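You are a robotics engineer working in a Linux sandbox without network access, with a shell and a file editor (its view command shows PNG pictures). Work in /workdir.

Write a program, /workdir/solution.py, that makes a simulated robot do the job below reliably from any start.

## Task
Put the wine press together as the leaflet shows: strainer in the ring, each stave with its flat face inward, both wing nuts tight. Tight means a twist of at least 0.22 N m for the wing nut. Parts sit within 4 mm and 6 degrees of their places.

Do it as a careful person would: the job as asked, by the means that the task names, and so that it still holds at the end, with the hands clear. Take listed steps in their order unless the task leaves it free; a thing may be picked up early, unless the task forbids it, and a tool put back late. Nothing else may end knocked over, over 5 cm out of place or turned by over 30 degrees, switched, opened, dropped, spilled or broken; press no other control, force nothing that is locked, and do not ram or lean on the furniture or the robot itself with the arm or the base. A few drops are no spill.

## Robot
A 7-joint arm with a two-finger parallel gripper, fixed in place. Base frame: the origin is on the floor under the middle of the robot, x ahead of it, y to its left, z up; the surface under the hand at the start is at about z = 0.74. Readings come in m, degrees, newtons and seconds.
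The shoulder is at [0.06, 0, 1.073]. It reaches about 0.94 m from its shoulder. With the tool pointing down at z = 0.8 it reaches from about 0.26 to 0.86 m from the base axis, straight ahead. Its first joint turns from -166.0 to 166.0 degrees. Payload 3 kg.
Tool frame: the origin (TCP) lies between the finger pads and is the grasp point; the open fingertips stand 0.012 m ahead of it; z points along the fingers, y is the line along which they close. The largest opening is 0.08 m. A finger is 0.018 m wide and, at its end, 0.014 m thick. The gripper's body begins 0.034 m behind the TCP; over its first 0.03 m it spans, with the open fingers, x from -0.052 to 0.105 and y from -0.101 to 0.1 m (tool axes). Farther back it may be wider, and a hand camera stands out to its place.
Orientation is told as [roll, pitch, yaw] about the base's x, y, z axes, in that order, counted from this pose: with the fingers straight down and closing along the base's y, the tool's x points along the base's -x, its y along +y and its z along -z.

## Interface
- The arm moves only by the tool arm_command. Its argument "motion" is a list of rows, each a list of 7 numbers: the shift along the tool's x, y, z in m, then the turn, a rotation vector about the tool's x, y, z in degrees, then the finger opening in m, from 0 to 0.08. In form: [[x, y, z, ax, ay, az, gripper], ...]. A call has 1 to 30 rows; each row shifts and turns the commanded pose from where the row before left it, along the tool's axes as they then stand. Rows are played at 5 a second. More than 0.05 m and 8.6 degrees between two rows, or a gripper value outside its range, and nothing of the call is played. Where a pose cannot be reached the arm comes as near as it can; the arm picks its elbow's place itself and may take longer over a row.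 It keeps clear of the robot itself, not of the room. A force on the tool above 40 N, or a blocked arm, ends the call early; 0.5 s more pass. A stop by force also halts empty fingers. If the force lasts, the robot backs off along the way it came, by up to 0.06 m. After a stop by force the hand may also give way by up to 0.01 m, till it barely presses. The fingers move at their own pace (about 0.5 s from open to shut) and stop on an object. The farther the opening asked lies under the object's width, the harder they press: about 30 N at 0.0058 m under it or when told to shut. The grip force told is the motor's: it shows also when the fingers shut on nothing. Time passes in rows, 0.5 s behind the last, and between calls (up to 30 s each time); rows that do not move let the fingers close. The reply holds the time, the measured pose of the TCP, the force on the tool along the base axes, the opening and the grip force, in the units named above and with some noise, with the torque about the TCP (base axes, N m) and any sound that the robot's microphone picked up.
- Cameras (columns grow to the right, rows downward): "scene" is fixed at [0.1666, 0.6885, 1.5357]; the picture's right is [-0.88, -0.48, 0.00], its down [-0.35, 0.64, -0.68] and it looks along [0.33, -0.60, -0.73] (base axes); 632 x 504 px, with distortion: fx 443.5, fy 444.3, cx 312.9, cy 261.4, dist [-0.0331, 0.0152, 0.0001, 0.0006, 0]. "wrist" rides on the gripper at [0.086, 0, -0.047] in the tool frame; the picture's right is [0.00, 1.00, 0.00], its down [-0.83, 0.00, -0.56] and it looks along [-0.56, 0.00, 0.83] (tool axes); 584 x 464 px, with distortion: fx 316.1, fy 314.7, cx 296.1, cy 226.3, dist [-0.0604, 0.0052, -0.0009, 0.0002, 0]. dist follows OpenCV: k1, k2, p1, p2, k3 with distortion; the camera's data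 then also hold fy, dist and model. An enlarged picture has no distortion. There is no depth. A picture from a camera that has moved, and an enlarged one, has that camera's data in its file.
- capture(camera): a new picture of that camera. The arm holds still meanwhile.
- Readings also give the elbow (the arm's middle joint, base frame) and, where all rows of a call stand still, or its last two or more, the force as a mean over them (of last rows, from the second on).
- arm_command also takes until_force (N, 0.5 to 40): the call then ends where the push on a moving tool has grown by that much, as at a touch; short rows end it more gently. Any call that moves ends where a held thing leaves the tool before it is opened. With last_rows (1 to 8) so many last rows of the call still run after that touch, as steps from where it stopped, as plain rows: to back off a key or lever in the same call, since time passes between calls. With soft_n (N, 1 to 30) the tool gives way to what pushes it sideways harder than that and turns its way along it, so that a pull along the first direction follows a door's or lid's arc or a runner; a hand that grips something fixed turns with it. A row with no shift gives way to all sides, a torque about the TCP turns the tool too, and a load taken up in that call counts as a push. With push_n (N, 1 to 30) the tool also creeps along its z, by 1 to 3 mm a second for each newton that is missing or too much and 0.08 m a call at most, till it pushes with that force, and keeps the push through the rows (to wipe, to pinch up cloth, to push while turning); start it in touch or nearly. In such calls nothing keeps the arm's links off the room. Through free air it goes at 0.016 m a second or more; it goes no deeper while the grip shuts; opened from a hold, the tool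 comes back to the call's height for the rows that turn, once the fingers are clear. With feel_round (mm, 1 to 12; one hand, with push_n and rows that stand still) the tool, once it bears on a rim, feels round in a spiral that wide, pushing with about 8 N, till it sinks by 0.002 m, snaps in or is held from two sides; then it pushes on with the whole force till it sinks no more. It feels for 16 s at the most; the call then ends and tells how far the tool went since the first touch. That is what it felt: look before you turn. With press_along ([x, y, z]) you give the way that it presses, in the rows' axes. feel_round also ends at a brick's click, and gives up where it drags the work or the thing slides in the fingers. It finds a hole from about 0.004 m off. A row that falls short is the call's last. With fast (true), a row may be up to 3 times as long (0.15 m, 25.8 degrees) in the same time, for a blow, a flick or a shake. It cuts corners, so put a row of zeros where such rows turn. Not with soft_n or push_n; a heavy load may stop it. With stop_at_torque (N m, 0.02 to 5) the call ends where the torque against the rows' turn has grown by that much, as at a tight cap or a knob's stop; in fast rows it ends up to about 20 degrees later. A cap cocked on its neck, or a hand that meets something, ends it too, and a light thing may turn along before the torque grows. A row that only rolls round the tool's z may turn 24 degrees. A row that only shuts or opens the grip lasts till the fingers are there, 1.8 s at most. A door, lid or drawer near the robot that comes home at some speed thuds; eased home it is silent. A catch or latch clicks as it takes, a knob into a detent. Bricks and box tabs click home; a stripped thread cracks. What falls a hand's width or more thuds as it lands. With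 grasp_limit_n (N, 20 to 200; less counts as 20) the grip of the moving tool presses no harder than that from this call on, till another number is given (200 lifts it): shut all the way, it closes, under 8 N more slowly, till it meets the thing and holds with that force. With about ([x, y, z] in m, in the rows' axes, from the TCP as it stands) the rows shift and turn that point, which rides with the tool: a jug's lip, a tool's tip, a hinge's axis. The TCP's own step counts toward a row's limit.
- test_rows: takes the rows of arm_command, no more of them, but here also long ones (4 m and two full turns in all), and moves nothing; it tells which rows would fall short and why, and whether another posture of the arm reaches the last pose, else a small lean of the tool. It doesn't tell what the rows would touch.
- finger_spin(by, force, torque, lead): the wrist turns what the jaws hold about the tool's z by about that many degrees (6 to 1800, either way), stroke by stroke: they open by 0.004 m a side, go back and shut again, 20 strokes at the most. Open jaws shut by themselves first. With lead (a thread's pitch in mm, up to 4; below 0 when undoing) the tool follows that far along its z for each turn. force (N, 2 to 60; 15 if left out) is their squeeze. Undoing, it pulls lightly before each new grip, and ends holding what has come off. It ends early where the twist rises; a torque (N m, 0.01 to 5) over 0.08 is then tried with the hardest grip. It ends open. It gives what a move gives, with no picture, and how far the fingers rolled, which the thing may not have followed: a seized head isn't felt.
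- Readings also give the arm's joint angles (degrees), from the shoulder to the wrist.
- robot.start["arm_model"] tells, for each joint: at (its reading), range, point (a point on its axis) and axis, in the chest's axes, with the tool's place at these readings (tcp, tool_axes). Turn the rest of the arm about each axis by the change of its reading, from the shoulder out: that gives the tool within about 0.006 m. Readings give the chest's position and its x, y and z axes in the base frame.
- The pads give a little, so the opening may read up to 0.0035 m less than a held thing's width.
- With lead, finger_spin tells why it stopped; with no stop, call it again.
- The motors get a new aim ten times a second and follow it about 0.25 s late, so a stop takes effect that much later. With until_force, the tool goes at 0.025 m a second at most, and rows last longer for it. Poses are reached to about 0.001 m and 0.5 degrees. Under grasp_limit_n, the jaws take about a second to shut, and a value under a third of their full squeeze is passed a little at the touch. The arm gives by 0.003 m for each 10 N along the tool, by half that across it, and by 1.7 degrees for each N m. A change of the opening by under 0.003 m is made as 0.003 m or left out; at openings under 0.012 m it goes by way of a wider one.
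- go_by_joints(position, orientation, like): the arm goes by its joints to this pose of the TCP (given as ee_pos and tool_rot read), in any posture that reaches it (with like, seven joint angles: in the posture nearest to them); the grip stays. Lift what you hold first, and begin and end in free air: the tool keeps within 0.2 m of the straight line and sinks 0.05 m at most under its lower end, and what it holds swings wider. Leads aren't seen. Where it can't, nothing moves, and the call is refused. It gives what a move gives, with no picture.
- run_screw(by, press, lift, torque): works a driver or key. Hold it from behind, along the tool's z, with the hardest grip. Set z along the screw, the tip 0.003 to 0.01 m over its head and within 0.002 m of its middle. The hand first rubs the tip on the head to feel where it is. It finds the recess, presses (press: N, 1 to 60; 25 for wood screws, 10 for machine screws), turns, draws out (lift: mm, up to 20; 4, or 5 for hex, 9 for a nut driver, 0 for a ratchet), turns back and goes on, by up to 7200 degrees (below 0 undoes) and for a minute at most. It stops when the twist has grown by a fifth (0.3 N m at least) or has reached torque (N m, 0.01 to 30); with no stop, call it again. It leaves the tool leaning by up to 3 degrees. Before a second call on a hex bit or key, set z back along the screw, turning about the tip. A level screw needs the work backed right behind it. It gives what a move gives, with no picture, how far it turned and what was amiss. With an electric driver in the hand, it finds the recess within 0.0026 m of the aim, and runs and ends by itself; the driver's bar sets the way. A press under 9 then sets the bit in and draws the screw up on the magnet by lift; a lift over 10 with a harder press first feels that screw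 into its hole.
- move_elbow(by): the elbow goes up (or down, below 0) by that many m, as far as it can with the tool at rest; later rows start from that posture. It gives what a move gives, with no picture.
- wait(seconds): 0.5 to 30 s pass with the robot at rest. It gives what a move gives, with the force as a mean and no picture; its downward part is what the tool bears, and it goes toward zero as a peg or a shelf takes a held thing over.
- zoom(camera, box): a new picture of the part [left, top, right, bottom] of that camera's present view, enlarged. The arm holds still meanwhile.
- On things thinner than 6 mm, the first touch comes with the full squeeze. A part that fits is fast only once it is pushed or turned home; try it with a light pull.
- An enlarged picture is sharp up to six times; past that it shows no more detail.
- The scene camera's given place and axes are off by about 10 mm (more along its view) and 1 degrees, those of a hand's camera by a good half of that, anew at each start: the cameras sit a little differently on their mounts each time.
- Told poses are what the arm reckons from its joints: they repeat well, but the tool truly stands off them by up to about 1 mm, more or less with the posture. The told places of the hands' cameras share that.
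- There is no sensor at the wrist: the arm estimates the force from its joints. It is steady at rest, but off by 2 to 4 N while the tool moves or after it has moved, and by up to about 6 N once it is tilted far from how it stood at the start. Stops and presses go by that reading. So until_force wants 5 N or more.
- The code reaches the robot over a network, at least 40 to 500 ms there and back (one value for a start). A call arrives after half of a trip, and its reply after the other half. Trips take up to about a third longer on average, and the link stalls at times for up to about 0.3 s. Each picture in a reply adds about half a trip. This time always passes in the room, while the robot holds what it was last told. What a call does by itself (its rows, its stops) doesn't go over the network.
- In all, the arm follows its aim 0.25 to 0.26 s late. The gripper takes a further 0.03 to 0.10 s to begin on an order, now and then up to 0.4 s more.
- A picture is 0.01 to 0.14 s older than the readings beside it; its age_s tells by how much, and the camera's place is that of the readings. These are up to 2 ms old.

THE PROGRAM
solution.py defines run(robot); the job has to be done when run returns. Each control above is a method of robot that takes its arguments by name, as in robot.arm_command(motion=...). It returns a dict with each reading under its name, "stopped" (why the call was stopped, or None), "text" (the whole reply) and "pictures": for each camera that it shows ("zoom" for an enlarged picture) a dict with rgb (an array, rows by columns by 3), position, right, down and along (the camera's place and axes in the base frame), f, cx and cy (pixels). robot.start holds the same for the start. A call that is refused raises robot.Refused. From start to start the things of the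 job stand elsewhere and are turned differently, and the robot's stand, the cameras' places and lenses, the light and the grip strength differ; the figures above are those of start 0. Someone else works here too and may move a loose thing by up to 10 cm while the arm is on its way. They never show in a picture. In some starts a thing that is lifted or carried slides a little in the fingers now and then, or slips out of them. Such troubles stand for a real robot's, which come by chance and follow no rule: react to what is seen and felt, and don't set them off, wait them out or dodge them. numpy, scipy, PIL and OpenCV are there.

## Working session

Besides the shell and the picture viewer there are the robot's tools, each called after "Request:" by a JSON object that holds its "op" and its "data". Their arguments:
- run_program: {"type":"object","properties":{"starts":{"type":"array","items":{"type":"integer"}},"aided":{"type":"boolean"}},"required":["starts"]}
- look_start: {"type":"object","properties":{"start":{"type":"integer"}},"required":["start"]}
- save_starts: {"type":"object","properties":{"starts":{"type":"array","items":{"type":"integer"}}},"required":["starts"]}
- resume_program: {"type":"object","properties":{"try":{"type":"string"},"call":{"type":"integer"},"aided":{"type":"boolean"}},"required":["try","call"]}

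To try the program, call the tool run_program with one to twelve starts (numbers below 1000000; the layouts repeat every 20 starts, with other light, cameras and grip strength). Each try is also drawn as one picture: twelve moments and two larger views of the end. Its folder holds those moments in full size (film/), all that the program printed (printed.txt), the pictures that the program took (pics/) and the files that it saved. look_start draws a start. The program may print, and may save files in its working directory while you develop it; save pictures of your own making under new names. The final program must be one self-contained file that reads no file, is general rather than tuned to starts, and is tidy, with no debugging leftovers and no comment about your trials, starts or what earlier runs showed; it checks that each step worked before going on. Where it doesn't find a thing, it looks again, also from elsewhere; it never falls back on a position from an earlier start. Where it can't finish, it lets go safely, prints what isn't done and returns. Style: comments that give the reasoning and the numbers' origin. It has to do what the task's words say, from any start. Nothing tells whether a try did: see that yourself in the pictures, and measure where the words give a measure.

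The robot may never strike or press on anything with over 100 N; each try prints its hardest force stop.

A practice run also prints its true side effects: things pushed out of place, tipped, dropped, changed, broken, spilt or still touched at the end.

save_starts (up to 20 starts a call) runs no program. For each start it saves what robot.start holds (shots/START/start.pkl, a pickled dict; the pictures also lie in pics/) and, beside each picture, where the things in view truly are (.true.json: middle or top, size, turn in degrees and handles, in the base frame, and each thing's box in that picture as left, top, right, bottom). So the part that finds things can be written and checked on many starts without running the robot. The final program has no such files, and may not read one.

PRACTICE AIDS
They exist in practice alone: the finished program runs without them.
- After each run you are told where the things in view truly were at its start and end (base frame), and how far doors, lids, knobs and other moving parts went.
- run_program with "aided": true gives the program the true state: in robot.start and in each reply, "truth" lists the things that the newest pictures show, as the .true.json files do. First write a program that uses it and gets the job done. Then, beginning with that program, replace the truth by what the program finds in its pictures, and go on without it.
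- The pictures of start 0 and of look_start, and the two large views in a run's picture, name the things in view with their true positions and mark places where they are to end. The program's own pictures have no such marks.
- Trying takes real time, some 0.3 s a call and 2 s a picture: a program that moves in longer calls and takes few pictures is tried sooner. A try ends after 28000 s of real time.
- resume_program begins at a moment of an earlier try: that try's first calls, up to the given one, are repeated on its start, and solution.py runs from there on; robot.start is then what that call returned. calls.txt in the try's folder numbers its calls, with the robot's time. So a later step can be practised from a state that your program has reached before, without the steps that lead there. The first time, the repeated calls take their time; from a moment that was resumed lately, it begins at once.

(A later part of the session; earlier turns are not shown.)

View /workdir/v/a.jpg

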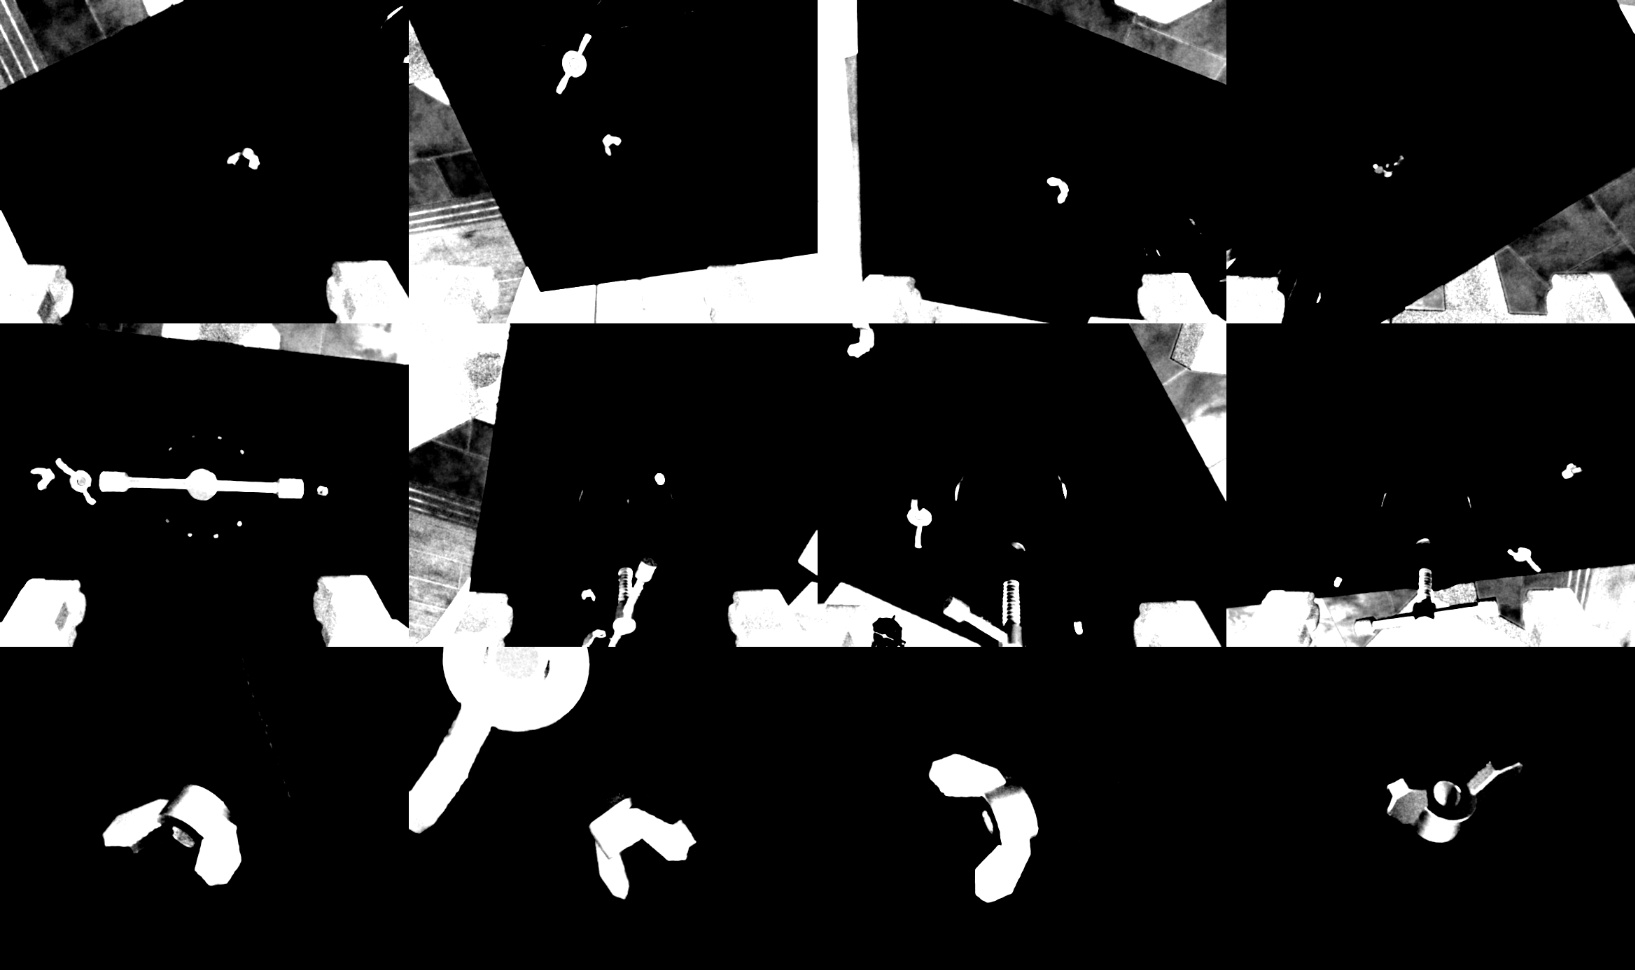

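```bash
cd /workdir; ls; ls src dev; wc -l src/*.py; cat mk.sh
```

```text
__pycache__
at.sh
bak
dev
lg.sh
mk.sh
mont.py
pics
runs
shots
solution.py
src
start0
v
dev:
base0.py
c1.py
c2.py
dbg.py
e1.py
e10.py
e11.py
e2.py
e2a.py
e3.py
e4.py
e5.py
e6.py
e7.py
e8.py
e9.py
ed.py
exp.py
h1.py
layouts.py
lib.py
m1.py
m2.py
m3.py
m4.py
meas.py
mkstate.py
p1.py
p2.py
p60.py
p61.py
p62.py
p63.py
restore.py
sim.py
state.py
state_037_start26.pkl
state_038_start43.pkl
state_038_start44.pkl
t1.py
t10.py
t11.py
t12.py
t13.py
t14.py
t15.py
t16.py
t17.py
t18.py
t19.py
t2.py
t20.py
t21.py
t22.py
t23.py
t24.py
t25.py
t3.py
t30.py
t31.py
t4.py
t40.py
t41.py
t42.py
t43.py
t5.py
t50.py
t51.py
t52.py
t53.py
t54.py
t55.py
t6.py
t60.py
t7.py
t8.py
t9.py
where.py
x1.py

src:
a_geometry.py
b_vision.py
c_arm.py
d_bench.py
e_handler.py
f_strays.py
g_nuts.py
h_job.py
   353 src/a_geometry.py
   260 src/b_vision.py
   238 src/c_arm.py
   496 src/d_bench.py
   388 src/e_handler.py
   169 src/f_strays.py
   200 src/g_nuts.py
   156 src/h_job.py
  2260 total
#!/bin/sh
cd /workdir; cat src/[a-y]_*.py "$@" > solution.py; python3 -m py_compile solution.py
```

```bash
cd /workdir; cat src/f_strays.py; cat src/g_nuts.py
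```

```text
# --------------------------------------------------------------------- fallen staves

PATCH = np.array([(x, y, 0) for x in range(-140, 141, 4) for y in range(-140, 141, 4)]) / 1000   # that one scan covers
BAR_TURN = 5   # degrees between the directions in which bars are sought


def bar_scores(picture, points, known):
    """For each direction in the picture, how much it looks like the middle of a stave at each point:
    a long straight edge 5 to 13 mm off on either side.  A stave has the rack's colour, so that only
    its edges tell it, and those of the known body do not count."""
    plain = np.ones(picture.size[::-1], np.float32)
    if known:
        edges = Edges(picture, known)
        for pixel, along in zip(edges.pixels, edges.along):
            cv2.line(plain, *np.rint([pixel - 4 * along, pixel + 4 * along]).astype(int), 0, 3)
    pixels = picture.project(points)
    scale, half = 0.001 / picture.pixel_size(points.mean(0)), 260   # the cells are millimetres
    square = np.stack(np.meshgrid(*[np.arange(-half, half + 1)] * 2), -1)
    scores = []
    for angle in range(0, 180, BAR_TURN):
        axes = turn(z=angle)[:2, :2]
        grid = (picture.size / 2 + scale * square @ axes.T).astype(np.float32)
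        colours = cv2.blur(picture.sample(grid), (7, 1))
        edge = contrast(np.roll(colours, 1, 0) - np.roll(colours, -1, 0))
        edge = edge / (edge + 3 * FAINTEST_EDGE) * cv2.remap(plain, grid, None, cv2.INTER_LINEAR)
        lines = cv2.blur(cv2.dilate(edge, np.ones((3, 1))), (95, 1))
        sides = cv2.dilate(np.maximum(lines - cv2.blur(lines, (1, 21)), 0), np.ones((9, 1)))
        bars = np.sqrt(np.roll(sides, 9, 0) * np.roll(sides, -9, 0))
        column, row = np.rint((pixels - picture.size / 2) @ axes / scale + half).clip(0, 2 * half).astype(int).T
        scores.append(bars[row, column])
    return np.array(scores).T


def bar_poses(pictures, points, leans, floor, known, count):
    """Poses, about their middles, of the staves that several pictures agree on best, among the
    points and leans, outside the known body and no lower than the floor."""
    points = points[distance(points, known) > 0.002]
    scores = [bar_scores(picture, points, known) for picture in pictures]
    best = np.argsort(-sum(score.max(1) for score in scores))[:6000]
    points = points[best]
    ways = np.array([turn(z=yaw) @ turn(y=lean) for lean in leans
                     for yaw in np.arange(0, 360, 5 / np.sin(np.radians(max(lean, 0.5))))])
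    total = 0
    for picture, score in zip(pictures, scores):
        slopes = np.stack([picture.project(points + 0.001 * d) - picture.project(points) for d in np.eye(3)], -1)
        du, dv = (slopes @ ways[:, :3, 2].T).transpose(1, 0, 2)
        index = np.rint(np.degrees(np.arctan2(dv, du)) / BAR_TURN).astype(int) % score.shape[1]
        total = total + np.take_along_axis(score[best], index, 1)
    total[points[:, 2:] - STAVE_LENGTH / 2 * ways[:, 2, 2] < floor - 0.004] = 0
    poses = []
    for _ in range(count):
        i, k = np.unravel_index(total.argmax(), total.shape)
        poses.append(shift(*points[i]) @ ways[k])
        axis = ways[k, :3, 2]
        near = (norm(np.cross(points - points[i], axis)) < 0.012) & (norm(points - points[i]) < 0.04)
        total[np.ix_(near, np.abs(ways[:, :3, 2] @ axis) > 0.94)] = 0
    return poses


class Retriever(Handler):
    """A stave that slips may come to lie anyhow, on the rack or against it, so it is sought in space."""

    def stave_fit(self, stave, poses, spread, pictures):
        """The best (agreement, pose) of a stave near any of some poses; spread is in its own axes."""
        others, trials = bodies(other for other in self.known(stave) if not other.lost), [(0.0, poses[0])]
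        for pose in poses:
            share, pose = self.fitted(stave, pose, spread, *pictures, frame=pose @ shift(*stave.middle))
            points = apply(pose, stave.points)
            shown = sum(np.mean(picture.inside(picture.project(points))) > 0.6 for picture in pictures)
            # Its axis is 6.5 mm under its faces.  The ends may be in a hole, of which the models know nothing,
            # and another stave that it leans on gives way by up to 10 mm at the top.
            axis = apply(pose, stave.middle + np.outer(np.linspace(-0.03, 0.03, 13), UP))
            gaps = distance(axis, others) + 0.15 * np.maximum(axis[:, 2] - self.table - 0.035, 0)
            if shown > 1 and points[:, 2].min() > self.table - 0.004 and gaps.min() > 0.003:
                trials.append((share, pose))
        return max(trials, key=by_merit)

    def look_round(self, centre, points, height=0.0):
        """Enlarged pictures of some points, from above and from three sides."""
        pictures = []
        for yaw, pitch in ((0, 34), (-75, 5), (45, 0), (165, 5)):
            self.look_at(centre, bearing(centre - SHOULDER) + yaw, pitch, height)
            pictures.append(self.arm.picture(points))
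        return pictures

    def scan(self, stave, centre):
        """Likely poses of a stave within 0.14 m of a point of the table."""
        known, floor = bodies(other for other in self.known(stave) if not other.lost), centre + PATCH
        pictures = self.look_round(centre, centre + 1.3 * PATCH)
        # It can be high up only where it has the press to lean on.
        points = np.vstack([floor + UP * z for z in np.arange(0.006, 0.125, 0.004)])
        points = points[(points[:, 2] < self.table + 0.075) | (norm((points - self.pan.centre())[:, :2]) < 0.1)]
        bars = bar_poses(pictures, points, range(90, 0, -6), self.table, known, 20)
        # One that has landed on its end shows little of its length, so those have a list of their own.
        on_rack = distance(floor + 0.01 * UP, self.rack.body()) < 0
        upright = floor + np.outer(STAVE_LENGTH / 2 + RACK_TOP * on_rack, UP)
        bars += bar_poses(pictures, upright, [0], self.table, known, 6)
        tries = [[bar @ turn(z=roll) @ shift(*-stave.middle) for roll in range(0, 180, 45)] for bar in bars]
        holes = [self.rack.pose @ hole for hole in RACK_HOLES] + [self.ring.pose @ slot for slot in SLOTS]
        tries += [[hole] for hole in holes if norm((at(hole) - centre)[:2]) < 0.15]
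        found = [self.stave_fit(stave, poses, [0.003, 0.003, 0.008, 3, 3, 12], pictures) for poses in tries]
        return [pose for share, pose in sorted(found, key=lambda trial: -trial[0])[:2] if share > 0.52]

    def identify(self, part, pose):
        """A stave is seen from three sides, which tells its faces apart."""
        if part.shapes is not STAVE:
            return super().identify(part, pose)
        part.pose, pictures = pose, []
        across = bearing(pose[:3, 2]) + 90 if 30 < lean_of(pose) < 150 else yaw_of(pose)
        for yaw, pitch in ((across, -5), (across + 90, 20), (across + 180, -5)):
            self.look_at(part.centre(), yaw, pitch)
            pictures.append(self.picture_of(part, 0.014))
        for spread in ([0.002, 0.002, 0.003, 3, 3, 6], [0.001, 0.001, 0.001, 1, 1, 2]):
            share, pose = self.stave_fit(part, [pose, pose @ turn(z=180)], spread, pictures)
        if share < 0.6:   # models laid on the rack or on plank joints reach 0.55
            return False
        part.pose = pose @ OTHER_END_UP if lean_of(pose) > 90 else pose
        part.lost, part.askew = False, True
        return True

    def find(self, part):
        if part.shapes is not STAVE:
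            return super().find(part)
        if part.carrier:
            super().find(part.carrier)
        fell = part.pose
        if not part.lost and self.identify(part, fell):
            return
        part.carrier, part.lost, scanned = None, True, []
        for centre in (at(fell), at(self.rack.pose), at(self.pan.pose)):
            centre = np.r_[centre[:2], self.table]
            if all(norm(centre - other) > 0.04 for other in scanned):
                if any(self.identify(part, pose) for pose in self.scan(part, centre)):
                    return
                scanned.append(centre)
        part.pose = fell
        super().find(part)


# ----------------------------------------------------------------------- fallen nuts

# The turns in which a nut is tried.  They lie 20 degrees apart, which a fit can bridge.
NUT_TURNS = np.array([turn(z=yaw) @ turn(y=lean) @ turn(z=spin) for lean in range(10, 180, 20)
                      for yaw in np.arange(0, 355, 20 / np.sin(np.radians(lean))) for spin in range(0, 180, 20)])


class NutFinder(Retriever):
    """A nut that slips may roll under the pan's rim, lean on the rack or stay on top of the press."""

    def steel_at(self, nut, pictures, points, blur):
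        """How much the pictures show, on average, a patch of steel at each point that is not a known thing's.
        It is told from its surroundings at the scale of blur."""
        others = [other for other in self.known(nut) if not other.lost]
        known = bodies(others)
        steel = [apply(pose @ inv(shape.pose), shape.surface(0.003)) for other in others for shape, pose in other.body()
                 if other.colour == "grey" or isinstance(shape, Tube) and shape.outer < 0.013]
        steel, total, count = np.vstack(steel), 0, 0
        for picture in pictures:
            size = picture.pixel_size(points.mean(0))
            grey = material("grey", chroma(picture.log) - self.tint)
            for point in steel[~hidden(steel, picture.eye, known)]:
                cv2.circle(grey, picture.project(point).astype(int), int(0.003 / picture.pixel_size(point)), 0, -1)
            grey = cv2.GaussianBlur(grey, (0, 0), blur / size) - cv2.GaussianBlur(grey, (0, 0), 4 * blur / size)
            pixels = picture.project(points)
            seen = picture.inside(pixels) & ~hidden(points, picture.eye, known + picture.screen)
            total, count = total + seen * grey[tuple(pixels.clip(0, picture.size - 1).astype(int).T[::-1])], count + seen
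        return total / np.maximum(count, 2.5)


# ------------------------------------------------------------------------ wing nuts

THREAD_PITCH = 0.00125   # an 8 mm thread
TIGHT = 0.4              # N m; 0.22 is asked, and the arm's estimate may be off by 0.1
WEDGE_FORCE = 20         # N, the softest grip there is; behind the wings it makes 0.5 to 0.6 N m


def crank_pose(hub, angle, yaw, side, wrist):
    """The pose in which one finger of the open hand bears on the wing that points along angle.

    hub is the point of the stud's axis at the fingertip's height.  The hand keeps its yaw, and the
    wrist stays where it is, a level offset from the axis, so that only the finger circles."""
    half = np.array([0.00875, 0.00675, 0])   # of the fingertip's section
    along, ahead = heading(angle - yaw), heading(angle - yaw - 90)
    # The fingertip's leading corner pushes 17 mm from the axis.  It changes over to the next
    # corner a little before the wing is parallel to the side between them.
    corner = half * np.tanh(3 * heading(angle - yaw - 100))
    middle = (0.017 - corner @ along) * along - (WING_HALF + half @ np.abs(ahead)) * ahead
    tip = hub + apply(turn(z=yaw), middle)
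    back = hub + wrist + UP * (WRIST + FINGERTIP) - tip
    lean = np.degrees(np.cross(UP, back / norm(back)))
    return shift(*tip) @ turn(*lean) @ hand_down([0, 0, 0], yaw) @ shift(0, -side * (0.04 + half[1]), -FINGERTIP)


class NutFitter(NutFinder):
    """The crossbar's handle leaves the hand a third of a turn at most.  So a nut is started on its
    stud in the fingers, run down with one fingertip, and tightened in the fingers again."""

    def fitted(self, part, pose, spread, *pictures, frame=None):
        """However a lying or held nut has rocked about its axis, it is noted as level.  The fingers have
        to take it and leave it level, or the lower one would meet the table."""
        trial, held = functools.partial(super().fitted, part, frame=frame), part is self.held
        if part not in self.nuts or not held and lean_of(pose) < 45:
            return trial(pose, spread, *pictures)
        rocks = (0, NUT_ROCK, -NUT_ROCK) if held or lean_of(pose) < 105 else (0,)
        share, found = max((trial(pose @ turn(z=rock), spread, *pictures) for rock in rocks), key=by_merit)
        rock = yaw_of(inv(pose) @ found) if held else np.degrees(np.arctan(found[2, 0] / found[2, 1]))
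        return share, found @ turn(z=-rock)

    def identify(self, part, pose):
        found = super().identify(part, pose)
        if found and part in self.nuts:
            part.carrier = next((stud for stud in self.studs if norm(at(stud.pose) - at(part.pose)) < 0.015), None)
        return found

    def sight_press(self):
        """Turning a nut can shift the whole press.  Its crossbar shows best, and has under 1 mm of play."""
        share, pose = self.fitted(self.crossbar, self.crossbar.pose, np.multiply(NEAR, [2, 2, 0.5, 1, 1, 1]),
                                  self.picture_of(self.crossbar))
        if share > SURE:
            self.put(self.pan, pose @ inv(self.crossbar.pose) @ self.pan.pose)
        return share > SURE

    def sight(self, part):
        """A stud has too few edges to be found alone, and the nut in the hand may hide it."""
        if part not in self.studs:
            return super().sight(part)
        if not self.sight_press():
            return False
        self.measure(part, [0.001, 0.001, 0, 0, 0, 0])
        return True

    def bring(self, seat):
        way = super().bring(seat)
        if seat.carrier in self.studs and apply(self.grasp, WING_MIDDLE * UP)[2] > FINGERTIP + 0.001:
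            raise Stuck("the wing nut has slid to the very ends of the pads")
        return way

    def lay_out(self, nut):
        """Move a nut to a free spot before the crossbar goes on, whose handle would keep the forearm
        from reaching behind the press.  If the nut cannot be got at yet, that is left for later."""
        if self.held is None:
            self.find(nut)
        try:
            self.set_down(nut)
        except Stuck:
            if self.held:
                raise

    def start_nut(self, nut, stud):
        seat = Seat(stud, turns(shift(z=-0.003), 15), 0.003, twist=50)
        nut.attempts += 1
        self.install(nut, seat, lambda height: height < 0.0025 and self.thread_takes(seat.twist))
        self.let_go(0.012)
        nut.carrier = stud

    def thread_takes(self, twist):
        """Turn the held nut with a light push; True if it then withstands a light pull."""
        pushed, axis = shift(z=-0.0008) @ self.arm.aim, at(self.arm.pose @ self.grasp)
        turned = [swung(pushed, axis, -angle) for angle in np.linspace(0, twist, 11)[1:]]
        if not self.arm.play(turned):
            raise Trouble("the wing nut would not turn")
        self.arm.rest()
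        height = self.arm.pose[2, 3]
        self.arm.play(line(self.arm.aim, shift(z=0.005) @ self.arm.aim, 0.001), until_force=5)
        self.arm.rest()
        if self.arm.pose[2, 3] - height > 0.0025:
            self.arm.go(raised(self.arm.aim, height + 0.008))
            self.arm.go(raised(pushed, height + 0.008))
            return False
        self.arm.go(raised(self.arm.aim, height))
        return True

    def see_nut(self, nut, stud, yaw):
        """Measure a nut on its stud, with the wings near yaw; returns the gap under it."""
        self.arm.opening = 0.08
        for side, pitch in ((None, 15), (70, 5), (-70, 5)):
            self.look_at(at(stud.pose), side and side + bearing(at(stud.pose) - SHOULDER), pitch)
            if not self.sight_press():
                self.find(self.pan)
                continue
            top = self.crossbar.pose[2, 3] + BAR_TOP
            nut.pose = level([*at(stud.pose)[:2], nut.pose[2, 3]], yaw)
            picture = self.picture_of(nut, 0.015)
            guesses = [shift(z=lift) @ nut.pose @ turn(z=more)
                       for more in (0, -30, 30, 60, -60, 90) for lift in (0, (top - nut.pose[2, 3]) / 2)]
            share, pose = max((self.fitted(nut, guess, [0.001] * 3 + [0, 0, 12], picture) for guess in guesses),
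                              key=by_merit)
            if share > 0.6:   # with one wing right and the other wrong, a fit reaches 0.55
                nut.pose, stud.pose = pose, shift(*(at(pose) - at(stud.pose))[:2]) @ stud.pose
                return pose[2, 3] - top
        nut.carrier, nut.lost = None, True
        raise Trouble("the wing nut is not on its stud")

    def crank(self, nut, angle):
        """Push a wing round by an angle; False if it met resistance before that."""
        def pose(turned, setting):
            hub = at(nut.pose) + UP * (0.0155 - THREAD_PITCH * max(turned, 0) / 360)
            return crank_pose(hub, yaw_of(nut.pose) - turned, *setting)

        outward = bearing(nut.centre() - self.pan.centre())
        # The last turn is the lowest, where the handle is most in the way.  The finger may have to
        # leave anywhere on it.
        options = [(100 * norm(wrist), 0.08, [[pose(angle - back, setting)] for back in range(360, 0, -45)], setting)
                   for yaw in range(0, 360, 15) for side in (1, -1)
                   for wrist in [apply(turn(z=outward), [out, across, 0]) for out in (0.03, 0.06, 0, -0.04, -0.08)
                                 for across in (0, 0.06, -0.06, 0.12, -0.12)]
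                   for setting in [(outward + yaw, side, wrist)]]
        _, self.arm.opening, _, setting = self.choose(options, nut, nut.carrier, self.pan)
        start = pose(-35, setting)   # well behind the wing
        self.travel(shift(z=0.02) @ start)
        if self.arm.feel(start):
            raise Trouble("the finger did not get in behind the wing")
        turned = np.arange(-20, angle + 20, 20)
        poses = [pose(t, setting) for t in turned]
        done = self.arm.play(poses, until_force=9)
        self.arm.go(raised(self.arm.aim, self.arm.aim[2, 3] + 0.02))
        reached = turned[np.argmin([norm((at(p) - at(self.arm.pose))[:2]) for p in poses])]
        return done, yaw_of(nut.pose) - reached

    def tighten(self, nut):
        """Shut the fingers aslant behind the wings, which drives them on by up to 20 degrees; returns
        the torque that took.  The arm is at rest meanwhile, when its reading is at its best."""
        options = []
        for half, lean, way, behind, lift in itertools.product((0, 180), range(0, 48, 8), range(0, 360, 30), (32, 39),
                                                               (0, 0.004, 0.008)):
            # From 32 degrees behind, the fingers' edges meet the wings just inside their tips.  A
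            # leaning finger is broader.  The other choices are for where the handle is in the way.
            hand = turn(*lean * heading(way)) @ hand_down([0, 0, 0], yaw_of(nut.pose) + half - 90 + behind + 0.4 * lean)
            tool = shift(*at(nut.pose) + (0.016 + lift) * UP) @ hand @ shift(z=-0.004)
            approach = raised(tool @ shift(z=-0.03), tool[2, 3] + 0.03)
            uneven = 100 * hand[2, 1] ** 2   # where one finger stands higher, it may pass over its wing
            options.append((0.2 * lean + uneven + 2 * (behind - 32) + 2000 * lift, 0.054, [[approach, tool, approach]]))
        _, opening, ((approach, tool, _),) = self.choose(options, nut)
        self.arm.opening = opening
        self.travel(approach)
        if self.descend(tool):
            self.arm.play(line(self.arm.aim, approach, 0.01))
            raise Trouble("the fingers did not get round the wing nut")
        torques = []
        for width, limit in ((opening, 200), (0.0, WEDGE_FORCE), (opening, 200)):
            self.arm.grip(width, limit)
            self.arm.rest()
            torques.append(self.arm.reply["ft_torque"][2])
        self.arm.play(line(self.arm.aim, approach, 0.015))   # the wings may have pushed the hand aside
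        return torques[1] - (torques[0] + torques[2]) / 2

    def fit_nut(self, stud):
        nut = self.held or min((nut for nut in self.nuts if nut.carrier in (None, stud)),
                               key=lambda nut: (nut.carrier is None, not nut.lost, nut.attempts))
        if self.held is None and nut.carrier is None:
            self.find(nut)
        if nut.carrier is None:
            self.start_nut(nut, stud)
        elif nut.carrier is not stud:
            raise Trouble("the wing nut is on the other stud")
        yaw, loose = yaw_of(nut.pose), True
        for _ in range(16):
            gap = self.see_nut(nut, stud, yaw)
            # The gap is seen to a millimetre or so; for the rest, what the finger has felt counts.
            if loose or gap > 0.003:
                loose, yaw = self.crank(nut, 360 * np.clip(gap / THREAD_PITCH + 1, 2, 4))
            else:
                torque = self.tighten(nut)
                if torque > TIGHT:
                    return
                loose, yaw = torque < 0.08, yaw_of(nut.pose) - 15
        raise Trouble("the wing nut does not get tight")
```

```bash
cd /workdir; cat src/e_handler.py
```

```text
# ------------------------------------------------------------------- pick and place

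class Seat:
    """Where a part is to go.

    poses are in the carrier's axes, or in the base frame if there is none, and any of them will do.
    entry is how far above its seat the part meets the rim that guides it.  drops are the heights at
    which it may be let go, and twist is how far it has to be turned clockwise before that.  vantage
    is the step of the tool that brings the seat into sight where the part hides it."""

    def __init__(self, carrier, poses, entry=0.0, drops=(0.0,), twist=0, costs=None, vantage=(0, 0, 0)):
        self.carrier, self.poses, self.entry, self.drops, self.twist = carrier, poses, entry, drops, twist
        self.costs, self.vantage = costs or [0] * len(poses), shift(*vantage)

    def placed(self, pose):
        return self.carrier.pose @ pose if self.carrier else pose

    def ways(self, grasp):
        """(cost, legs, seat pose, drop) for each way to set in a part that is held so."""
        for (pose, cost), drop in itertools.product(zip(self.poses, self.costs), self.drops):
            goal = self.placed(pose)
            tool = shift(z=drop) @ goal @ inv(grasp)
            if tool[2, 2] > -0.45:
                continue
            turned = [swung(tool, at(goal), -angle) for angle in range(self.twist, 0, -25)]
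            yield cost + 500 * drop, [[tool, *turned[::-1]]], pose, drop

    def miss(self, part):
        """The shift from the nearest seat pose to a part, and the angle between the two."""
        errors = [(part.centre() - apply(self.placed(pose), part.middle), as_step(inv(self.placed(pose)) @ part.pose))
                  for pose in self.poses]
        return min(((gap, norm(d[3:5] if part.round else d[3:])) for gap, d in errors),
                   key=lambda error: norm(error[0]) + 0.001 * error[1])


class Landing(Seat):
    """Spots of the table for a part.  If it is laid down, the hand has to get at it again with a lean of
    30 degrees, from which it can be stood up."""

    def __init__(self, part, poses, costs):
        super().__init__(None, poses, costs=costs)
        self.middle = part.middle

    def ways(self, grasp):
        for cost, legs, pose, drop in super().ways(grasp):
            if 45 < lean_of(pose) < 135:
                legs = legs + [[hand_down(apply(pose, self.middle) + 0.015 * UP, bearing(pose[:3, 2]), 30)]]
            yield cost, legs, pose, drop


def turns(pose, period):
    return [pose @ turn(z=yaw) for yaw in range(0, 360, period)]


# A grip is (cost, opening, width of the part, tool pose in the part's axes).

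def wall_grips(radius, width, top):
    """On a ring's wall, between two slots.  It takes 10 mm of wall to keep the far side from sagging; the
    shallow grip is for where something stands close round it."""
    return [(cost + pitch, width + 0.014, width,
             turn(z=angle) @ hand_down([radius, 0, top + FINGERTIP - depth], yaw, pitch))
            for cost, depth in ((0, 0.01), (60, 0.0055)) for angle in range(15, 360, 30) for yaw in (90, -90)
            for pitch in (0, 12)]


def stave_grip(yaw, pitch, depth):
    """The fingertips' lowest corner is depth under the top, and the pads' middle on the stave's axis."""
    hand = hand_down([0, 0, 0], yaw, pitch)
    corner = FINGERTIP * np.cos(np.radians(pitch)) + 0.009 * abs(np.sin(np.radians(pitch)))
    return shift(*-0.006 * hand[:2, 2], STAVE_LENGTH - depth + corner) @ hand


RING_GRIPS = wall_grips((RING_IN + RING_OUT) / 2, RING_OUT - RING_IN, RING_HEIGHT)
HOOP_GRIPS = wall_grips((HOOP_IN + HOOP_OUT) / 2, HOOP_OUT - HOOP_IN, HOOP_HEIGHT)
STRAINER_GRIPS = [(0, 0.035, 0.018, hand_down([0, 0, KNOB_TOP - 0.005], yaw, pitch))
                  for yaw in range(0, 360, 30) for pitch in (0, -12, 12, 25)]
# On the handle's hub.  For reach the hand may lean and turn, as far as the handle stays clear of it.
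CROSSBAR_GRIPS = [(abs(skew) + 0.5 * abs(pitch), 0.04, 0.02, hand_down([0, 0, HANDLE_HEIGHT], yaw + skew, pitch))
                  for yaw in (0, 180) for skew in (0, 20, -20) for pitch in range(-24, 33, 8)]
# Across its thickness a stave can be set in between its neighbours.  A deep grip holds best, but next
# to a post the hand has to stay higher, above the step.  Across its width, the fingers have to stay
# above the neighbours, and they keep to one side where another stave leans on it.
STAVE_GRIPS = [(cost + 0.1 * abs(pitch), width + 0.008, width, shift(middle) @ stave_grip(yaw + half, pitch, depth))
               for cost, width, middle, yaw, depth in ((0, 0.013, 0.0015, 90, 0.03), (12, 0.01, 0, 90, 0.0135),
                                                       (24, 0.0238, 0, 0, 0.016), (32, 0.0238, 0, 0, 0.009),
                                                       (45, 0.0238, 0.006, 0, 0.012), (45, 0.0238, -0.006, 0, 0.012))
               for half in (0, 180) for pitch in range(-60, 61, 10)]


def lying_nut_grip(tilt, yaw, pitch, gap):
    """Across the tips of a nut that lies so tilted.  One tip may rest on the table, so the pads' lowest
    corner goes right under the tips, to a gap above the table."""
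    rest, hand = resting(NUT, turn(x=tilt)), hand_down([0, 0, 0], yaw, pitch)
    side = 1 if hand[2, 0] < 0 else -1
    lowest, under = apply(hand, [[side * x, 0, FINGERTIP] for x in (0.009, 0.009 * np.tanh(abs(pitch) / 22))])
    tips = apply(rest, [0, 0, WING_MIDDLE])
    return inv(rest) @ shift(*(tips - under)[:2], gap - lowest[2]) @ hand


# Across the wings' tips.  On a standing nut the pads' ends pass the tips' middle by 9 mm, or by
# less where the hand has to stay clear of the crossbar's handle.
NUT_GRIPS = [(cost, 0.058, 2 * WING_REACH, hand_down([0, 0, WING_MIDDLE], yaw, pitch) @ shift(z=past - FINGERTIP))
             for cost, past in ((0, 0.009), (8, 0.0055), (14, 0.003), (23, 0.001), (33, 0.0))
             for yaw in (90, -90) for pitch in range(-60, 61, 10)]
LYING_NUT_GRIPS = [(cost + abs(tilt) - 90, 0.058, 2 * WING_REACH, lying_nut_grip(tilt, yaw, pitch, gap))
                   for tilt in (90, -90, 118, -118) for cost, gap in ((0, 0.0013), (8, 0.0022)) for yaw in (90, -90)
                   for pitch in (0, 12, -12, 22, -22, 30, -30, 40, -40)]
# Where something is in the way of that, a nut can be moved by its hub: round it if it stands, and by
# its two faces, with one finger between the wings, if it lies.
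HUB_GRIPS = [(30, 0.034, 2 * HUB_RADIUS, hand_down([0, 0, 0.014], yaw, pitch))
             for yaw in (0, 180) for pitch in range(-45, 46, 15)]
HUB_GRIPS += [(30, 0.044, 0.0145, shift(z=0.007) @ turn(x=side + tipped) @ hand_down([0, 0, 0.006], yaw, pitch))
              for side in (90, -90) for tipped in (0, 28, -28) for yaw in (0, 180) for pitch in range(-45, 46, 15)]


def stray_grips():
    """On a stave that lies anyhow.  The flatter the hand comes, the nearer it keeps to the end on its
    side, so that the stave stays clear of the palm.  The fingertips pass its axis by up to 4 mm."""
    grips, stave = [], surface(STAVE)
    for (width, yaw), half, pitch in itertools.product(((0.013, 90), (0.0238, 0)), (0, 180), range(-150, 151, 10)):
        for slide, (cost, past) in itertools.product((0, 0.015, -0.015), ((0, 0.004), (10, 0.001))):
            along = 0.035 * np.cos(np.radians(pitch)) + slide
            tool = hand_down([0.0015, 0, STAVE_LENGTH / 2 + along], yaw + half, pitch) @ shift(z=past - FINGERTIP)
            tool = tool @ shift(z=-0.009 / np.tan(np.radians(np.clip(abs(wrap(pitch, 180)), 40, 90))))
            if abs(along) < 0.035 and distance(stave, place(hand_shapes(0.08)[4:], tool)).min() > 0.004:
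                grips.append((cost + 300 * abs(slide), width + 0.01, width, tool))
    return grips


GRIPS = {"ring": RING_GRIPS, "strainer": STRAINER_GRIPS, "stave": STAVE_GRIPS, "hoop": HOOP_GRIPS,
         "crossbar": CROSSBAR_GRIPS, "wing nut": NUT_GRIPS}
MOVING_GRIPS = {**GRIPS, "stave": stray_grips(), "wing nut": NUT_GRIPS + LYING_NUT_GRIPS + HUB_GRIPS}
# (cost, pose) in which to set a part down on the table.  Lying down is for when the arm cannot turn
# it upright in one go.  A nut falls back on its base from a tilt of up to 40 degrees.
NUT_LANDINGS = [(0, 0), (5, 15), (10, 28), (100, 90), (200, 118)]
LANDINGS = {"stave": [(0, STANDING), (0, OTHER_END_UP)] + [(100, rest) for rest, _ in STAVE_RESTS],
            "wing nut": [(cost, resting(NUT, turn(x=sign * tilt))) for cost, tilt in NUT_LANDINGS for sign in (1, -1)]}

IN_HAND = [0.0015, 0.0007, 0.002, 1.5, 2.5, 1.5]   # how far a part may shift and turn in the fingers
# Rounds of tries for a part that lands on the rim of its seat, in level axes with x as the hand's.
# The seats take a part from about 1.3 mm off.
SEARCH = [[(0, 0), (0, 0)], [(0, 0), (0.0015, 0), (-0.0015, 0)], [(0, 0), (0, 0.0013), (0, -0.0013)],
          [(0, 0), (0.003, 0), (-0.003, 0)]]


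class Handler(Bench):
    """Takes parts, carries them, and sets them in by sight and by feel."""

    def __init__(self, arm):
        super().__init__(arm)
        self.hold_width = 0.0

    def sight(self, part):
        """Measure a part from where the hand is; False if it is not there."""
        before = part.pose
        if part.askew:   # one picture cannot improve on the several that found it
            return self.fitted(part, before, [0.0007] * 3 + [0.7] * 3, self.picture_of(part))[0] > SURE
        spread = NEAR if part.carrier else np.multiply(NEAR, [2, 2, 1, 1, 1, 2])
        if not self.measure(part, self.play_of(part, before, spread)):
            return False
        # The ring has 1.5 mm of play in the pan; what has moved it farther has moved the whole press.
        return part is not self.ring or part.carrier is None or norm((at(part.pose) - at(self.pan.pose))[:2]) < 0.003

    def choose_grip(self, part, grips, seat):
        """A grip in which the fingers close on nothing but the part, and with which it can be set into a seat."""
        options = []
        for grip in grips:
            cost, opening, width, hold = grip
            tool = part.pose @ hold
            if tool[2, 2] < -0.45 and self.room(apply(tool, finger_points(width)), part) > 0.001:
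                leg = [tool @ shift(z=-0.08), tool]
                options += [(cost + more, opening, [leg, *legs], grip) for more, legs, *_ in seat.ways(inv(hold))]
        return self.choose(options, part)[3]

    def take(self, part, grips, seat):
        """Pick a part up for a seat."""
        obscure = False   # it is in its place, but does not show well from where the hand comes
        for _ in range(4):
            _, opening, width, hold = self.choose_grip(part, grips, seat)
            self.arm.opening = opening
            self.travel(self.aloft(part.pose @ hold @ shift(z=-0.08)))
            self.arm.rest()
            here, before = self.arm.aim, part.cloud()
            if not self.review():
                continue
            if self.arm.aim is not here:
                self.travel(here)
                self.arm.rest()
            if not (self.sight(part) or obscure):
                self.find(part)
                obscure = norm(part.cloud() - before).max() < 0.003
            elif norm(part.cloud() - before).max() < 0.006:
                break
        else:
            raise Trouble(f"the {part.name} is not where it seems to be")
        if any(self.descend(part.pose @ hold @ shift(z=-back)) for back in (0.08, 0.035)):
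            raise Trouble(f"the hand met something on its way to the {part.name}")
        self.arm.rest()
        if not (self.sight(part) or obscure):
            raise Trouble(f"the {part.name} is no longer where it was")
        tool = part.pose @ hold
        self.arm.go(tool @ shift(z=-0.028))
        if self.descend(tool) and norm(at(self.arm.pose) - at(tool)) > 0.002:
            raise Trouble(f"the hand met something on its way to the {part.name}")
        self.arm.grip(0.0)
        # The pads give, so that the opening may read up to 3.5 mm under the width.
        if not width - 0.0035 < self.arm.width < width + 0.2 * opening:
            self.arm.grip(opening)
            raise Trouble(f"the fingers did not close on the {part.name}")
        self.held, self.grasp, self.hold_width = part, inv(self.arm.pose) @ part.pose, self.arm.width
        # The fingers centre the part between them.
        self.grasp = shift(y=-apply(self.grasp, at(hold))[1]) @ self.grasp
        part.carrier, part.askew = None, False
        self.lift()

    def lift(self):
        self.arm.go(raised(self.arm.aim, self.arm.aim[2, 3] + 0.024), pace=0.012)

    def check_hold(self):
        """See how the part hangs in the fingers now; False if it has turned so far that plans have to change."""
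        part, before = self.held, self.grasp
        if self.arm.width < 0.002:
            raise Trouble(f"the {part.name} has slipped out of the fingers")
        slid = [shift(z=slide) @ before for slide in ((0, 0.012, 0.024) if part.shapes is STAVE else (0, 0.012))]
        picture = self.picture_of(part, 0.012, self.arm.pose @ slid[-1])
        spread, grasps = np.array(IN_HAND), slid + [turn(y=pivot) @ before for pivot in (10, -10, 20, -20)]
        if part is self.ring:   # a slide along its wall shows only in the slots
            grasps += [before @ turn(z=yaw) for yaw in (4, -4, 8, -8)]
        elif part.shapes is STAVE:
            # The pads lie flat on it, so that it can hardly but slide and pivot.  The pivot shows at its far end.
            spread = spread * [1, 1, 1, 0.2, 1, 0.15]
            ends = apply(part.pose, [[0, 0, 0.003], [0, 0, STAVE_LENGTH - 0.003]])
            if hidden(ends, picture.eye, bodies(other for other in self.known(part) if other.shapes is STAVE)).any():
                spread, grasps = spread * [0, 0.5, 0.5, 1, 0, 0], slid[:2]
            else:   # from so near its steps show plainly which face is the flat one
                grasps.insert(0, before @ shift(2 * np.clip(inv(before)[0, 3], 0, 0.0015)) @ turn(z=180))
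        trials = [self.fitted(part, part.pose, spread, picture, frame=self.arm.pose)]
        for grasp in grasps:
            if max(trials, key=by_merit)[0] < 0.85:
                share, pose = self.fitted(part, self.arm.pose @ grasp, spread * [3, 1, 3, 2, 2, 1], picture,
                                          frame=self.arm.pose)
                trials.append((share - 0.1, pose))   # a far guess has to do clearly better
        share, pose = max(trials, key=by_merit)
        if share > SURE:
            self.grasp = inv(self.arm.pose) @ pose
        self.known()
        return norm(as_step(inv(before) @ self.grasp)[3:]) < 8

    def bring(self, seat):
        """Carry the held part over its seat and measure both; returns the seat pose and the drop."""
        for _ in range(4):
            _, _, ((tool, *_), *_), pose, drop = self.choose((cost, round(self.hold_width + 0.006, 3), *more)
                                                             for cost, *more in seat.ways(self.grasp))
            self.travel(self.aloft(tool @ seat.vantage))
            self.arm.rest()
            here = self.arm.aim
            if not (self.check_hold() and self.review()):
                continue
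            if self.arm.aim is not here:
                self.travel(here)
                self.arm.rest()
            if seat.carrier is None or self.sight(seat.carrier):
                return pose, drop
            self.find(seat.carrier)
        raise Trouble(f"the {seat.carrier.name} is not where it seems to be")

    def set_in(self, seat, holds=None):
        """Lower the held part into its seat, trying round about if it lands on the rim.  It may pivot there,
        which shows only where it hangs free, so each round of tries begins from above."""
        for offsets in SEARCH:
            pose, drop = self.bring(seat)
            ahead = turn(z=yaw_of(self.arm.aim))
            if any(self.lower(seat, pose, drop, apply(ahead, [x, y, 0]), holds) for x, y in offsets):
                return
        raise Trouble(f"the {self.held.name} does not go in")

    def lower(self, seat, pose, drop, offset, holds):
        """One try at a seat; True if the part is in.  holds is the test of that, where its height does not tell."""
        arm, part = self.arm, self.held

        def tool_at(height, aside=(0, 0, 0)):
            goal = seat.placed(pose)
            if part.round:
                goal = goal @ turn(z=yaw_of(inv(goal) @ arm.pose @ self.grasp))
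            return shift(*aside) @ shift(z=height) @ goal @ inv(self.grasp)

        # From just over the rim both are measured again, in the posture that counts.
        hover = tool_at(seat.entry + 0.007) @ seat.vantage
        arm.go(raised(tool_at(0) if hover[2, 3] > arm.aim[2, 3] else hover, max(hover[2, 3], arm.aim[2, 3])))
        if self.descend(hover):
            if seat.carrier is None and arm.pose[2, 3] - hover[2, 3] < 0.012:
                return True   # it hangs lower than was thought, and is on the table already
            raise Trouble(f"the {part.name} met something on its way down")
        arm.rest()
        if not self.check_hold():
            raise Trouble(f"the {part.name} has turned in the fingers")
        if seat.carrier and not self.sight(seat.carrier):
            raise Trouble(f"the {seat.carrier.name} is no longer where it was")
        arm.go(raised(tool_at(0, offset), arm.aim[2, 3] - 0.003))
        self.descend(tool_at(drop or -0.002, offset))
        height = arm.pose[2, 3] - tool_at(0)[2, 3]
        if drop + 0.002 < height < seat.entry - 0.004:   # past the rim, and held up by friction
            arm.feel(tool_at(drop or -0.002, offset), 10)
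        arm.rest()
        if holds:
            done = holds(height)
        else:
            self.check_hold()   # on a rim it may have given way in the fingers
            gap, angle = seat.miss(part)
            done = max(height, gap[2]) < drop + 0.0035 and angle < 5
        if not done:
            arm.go(raised(arm.aim, max(arm.aim[2, 3] + 0.005, tool_at(seat.entry + 0.005)[2, 3])), pace=0.01)
        return done

    def let_go(self, clear=0.007):
        """Open the fingers just clear of the part and back away from it."""
        part = self.held
        self.known()
        self.held = None
        self.arm.grip(round(self.hold_width + clear, 3))
        self.arm.go(raised(self.arm.aim, self.arm.aim[2, 3] + 0.03), pace=0.015)
        return part

    def free_spots(self, part):
        """Three points of the table that are in easy reach and have the most room round them."""
        radii, ways = (grid.ravel() for grid in np.meshgrid(np.arange(0.36, 0.66, 0.03), np.arange(-150, 150, 4)))
        spots = (SHOULDER + radii[:, None] * heading(ways)) * [1, 1, 0] + UP * self.table
        gaps = [norm(spots[:, None, :2] - other.cloud()[::7, :2]).min(1) for other in self.known(part)]
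        room = np.min([*gaps, distance(spots, self.fixtures), -2 * distance(spots, self.top)], axis=0)
        merit = np.minimum(room, 0.16) - 0.15 * abs(radii - 0.5) - 0.05 * norm(spots - part.centre())
        chosen = []
        for _ in range(3):
            chosen.append(spots[merit.argmax()])
            merit[norm(spots - chosen[-1]) < 0.08] = -np.inf
        return chosen

    def landing(self, part):
        """Where and how a part may be set down."""
        landings = LANDINGS.get(part.name, [(0, STANDING)])
        if self.held is part:   # if it hangs too badly for any of them, it is let go just over the table
            landings = landings + [(cost + 300, shift(z=0.008) @ pose) for cost, pose in landings]
        costs, poses = zip(*[(cost + 3 * rank, level(spot, yaw) @ pose)
                             for rank, spot in enumerate(self.free_spots(part))
                             for yaw in range(0, 360, 30) for cost, pose in landings])
        return Landing(part, poses, costs)

    def set_down(self, part):
        """Move a part to a free spot of the table, upright if the arm can manage that."""
        if self.held is not part:
            self.take(part, MOVING_GRIPS[part.name], self.landing(part))
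        self.set_in(self.landing(part), lambda height: True)
        self.let_go(0.012)
        part.pose = shift(z=self.table - part.cloud()[:, 2].min()) @ part.pose
        self.find(part)

    def install(self, part, seat, holds=None):
        """Bring a part into its seat, by way of the table if it lies badly or hangs badly in the fingers."""
        for _ in range(6):
            if self.held or lean_of(part.pose) < 30:
                with contextlib.suppress(Stuck):
                    if self.held is None:
                        self.take(part, GRIPS[part.name], seat)
                    return self.set_in(seat, holds)
            self.set_down(part)
        raise Stuck(f"the {part.name} cannot be brought to its place")

    def recover(self):
        """After a trouble: note what has fallen, and get clear of whatever was touched."""
        self.arm.rest()
        if self.held and self.arm.width < 0.002:
            self.known()
            part, self.held = self.held, None
            part.lost, part.attempts = True, 0
            while part.cloud()[:, 2].min() > self.table + 0.002 and self.room(part.cloud()) > 0:
                part.pose = shift(z=-0.002) @ part.pose
        rise = np.clip(self.aloft(self.arm.aim)[2, 3] - self.arm.aim[2, 3], 0, 0.03)
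        self.arm.play(line(self.arm.aim, raised(self.arm.aim, self.arm.aim[2, 3] + rise), 0.01))

    def press(self, point, depth, force):
        """Push down on a point with the shut fingertips, by depth at most."""
        tips = [hand_down(point, yaw, pitch) @ shift(z=-FINGERTIP)
                for yaw in range(0, 360, 15) for pitch in (0, 10, -10)]
        _, self.arm.opening, ((above,),) = self.choose((0, 0.0, [[shift(z=0.006) @ tip]]) for tip in tips)
        self.travel(above)
        self.arm.feel(shift(z=-0.006 - depth) @ above, force)
        self.arm.go(above)
```

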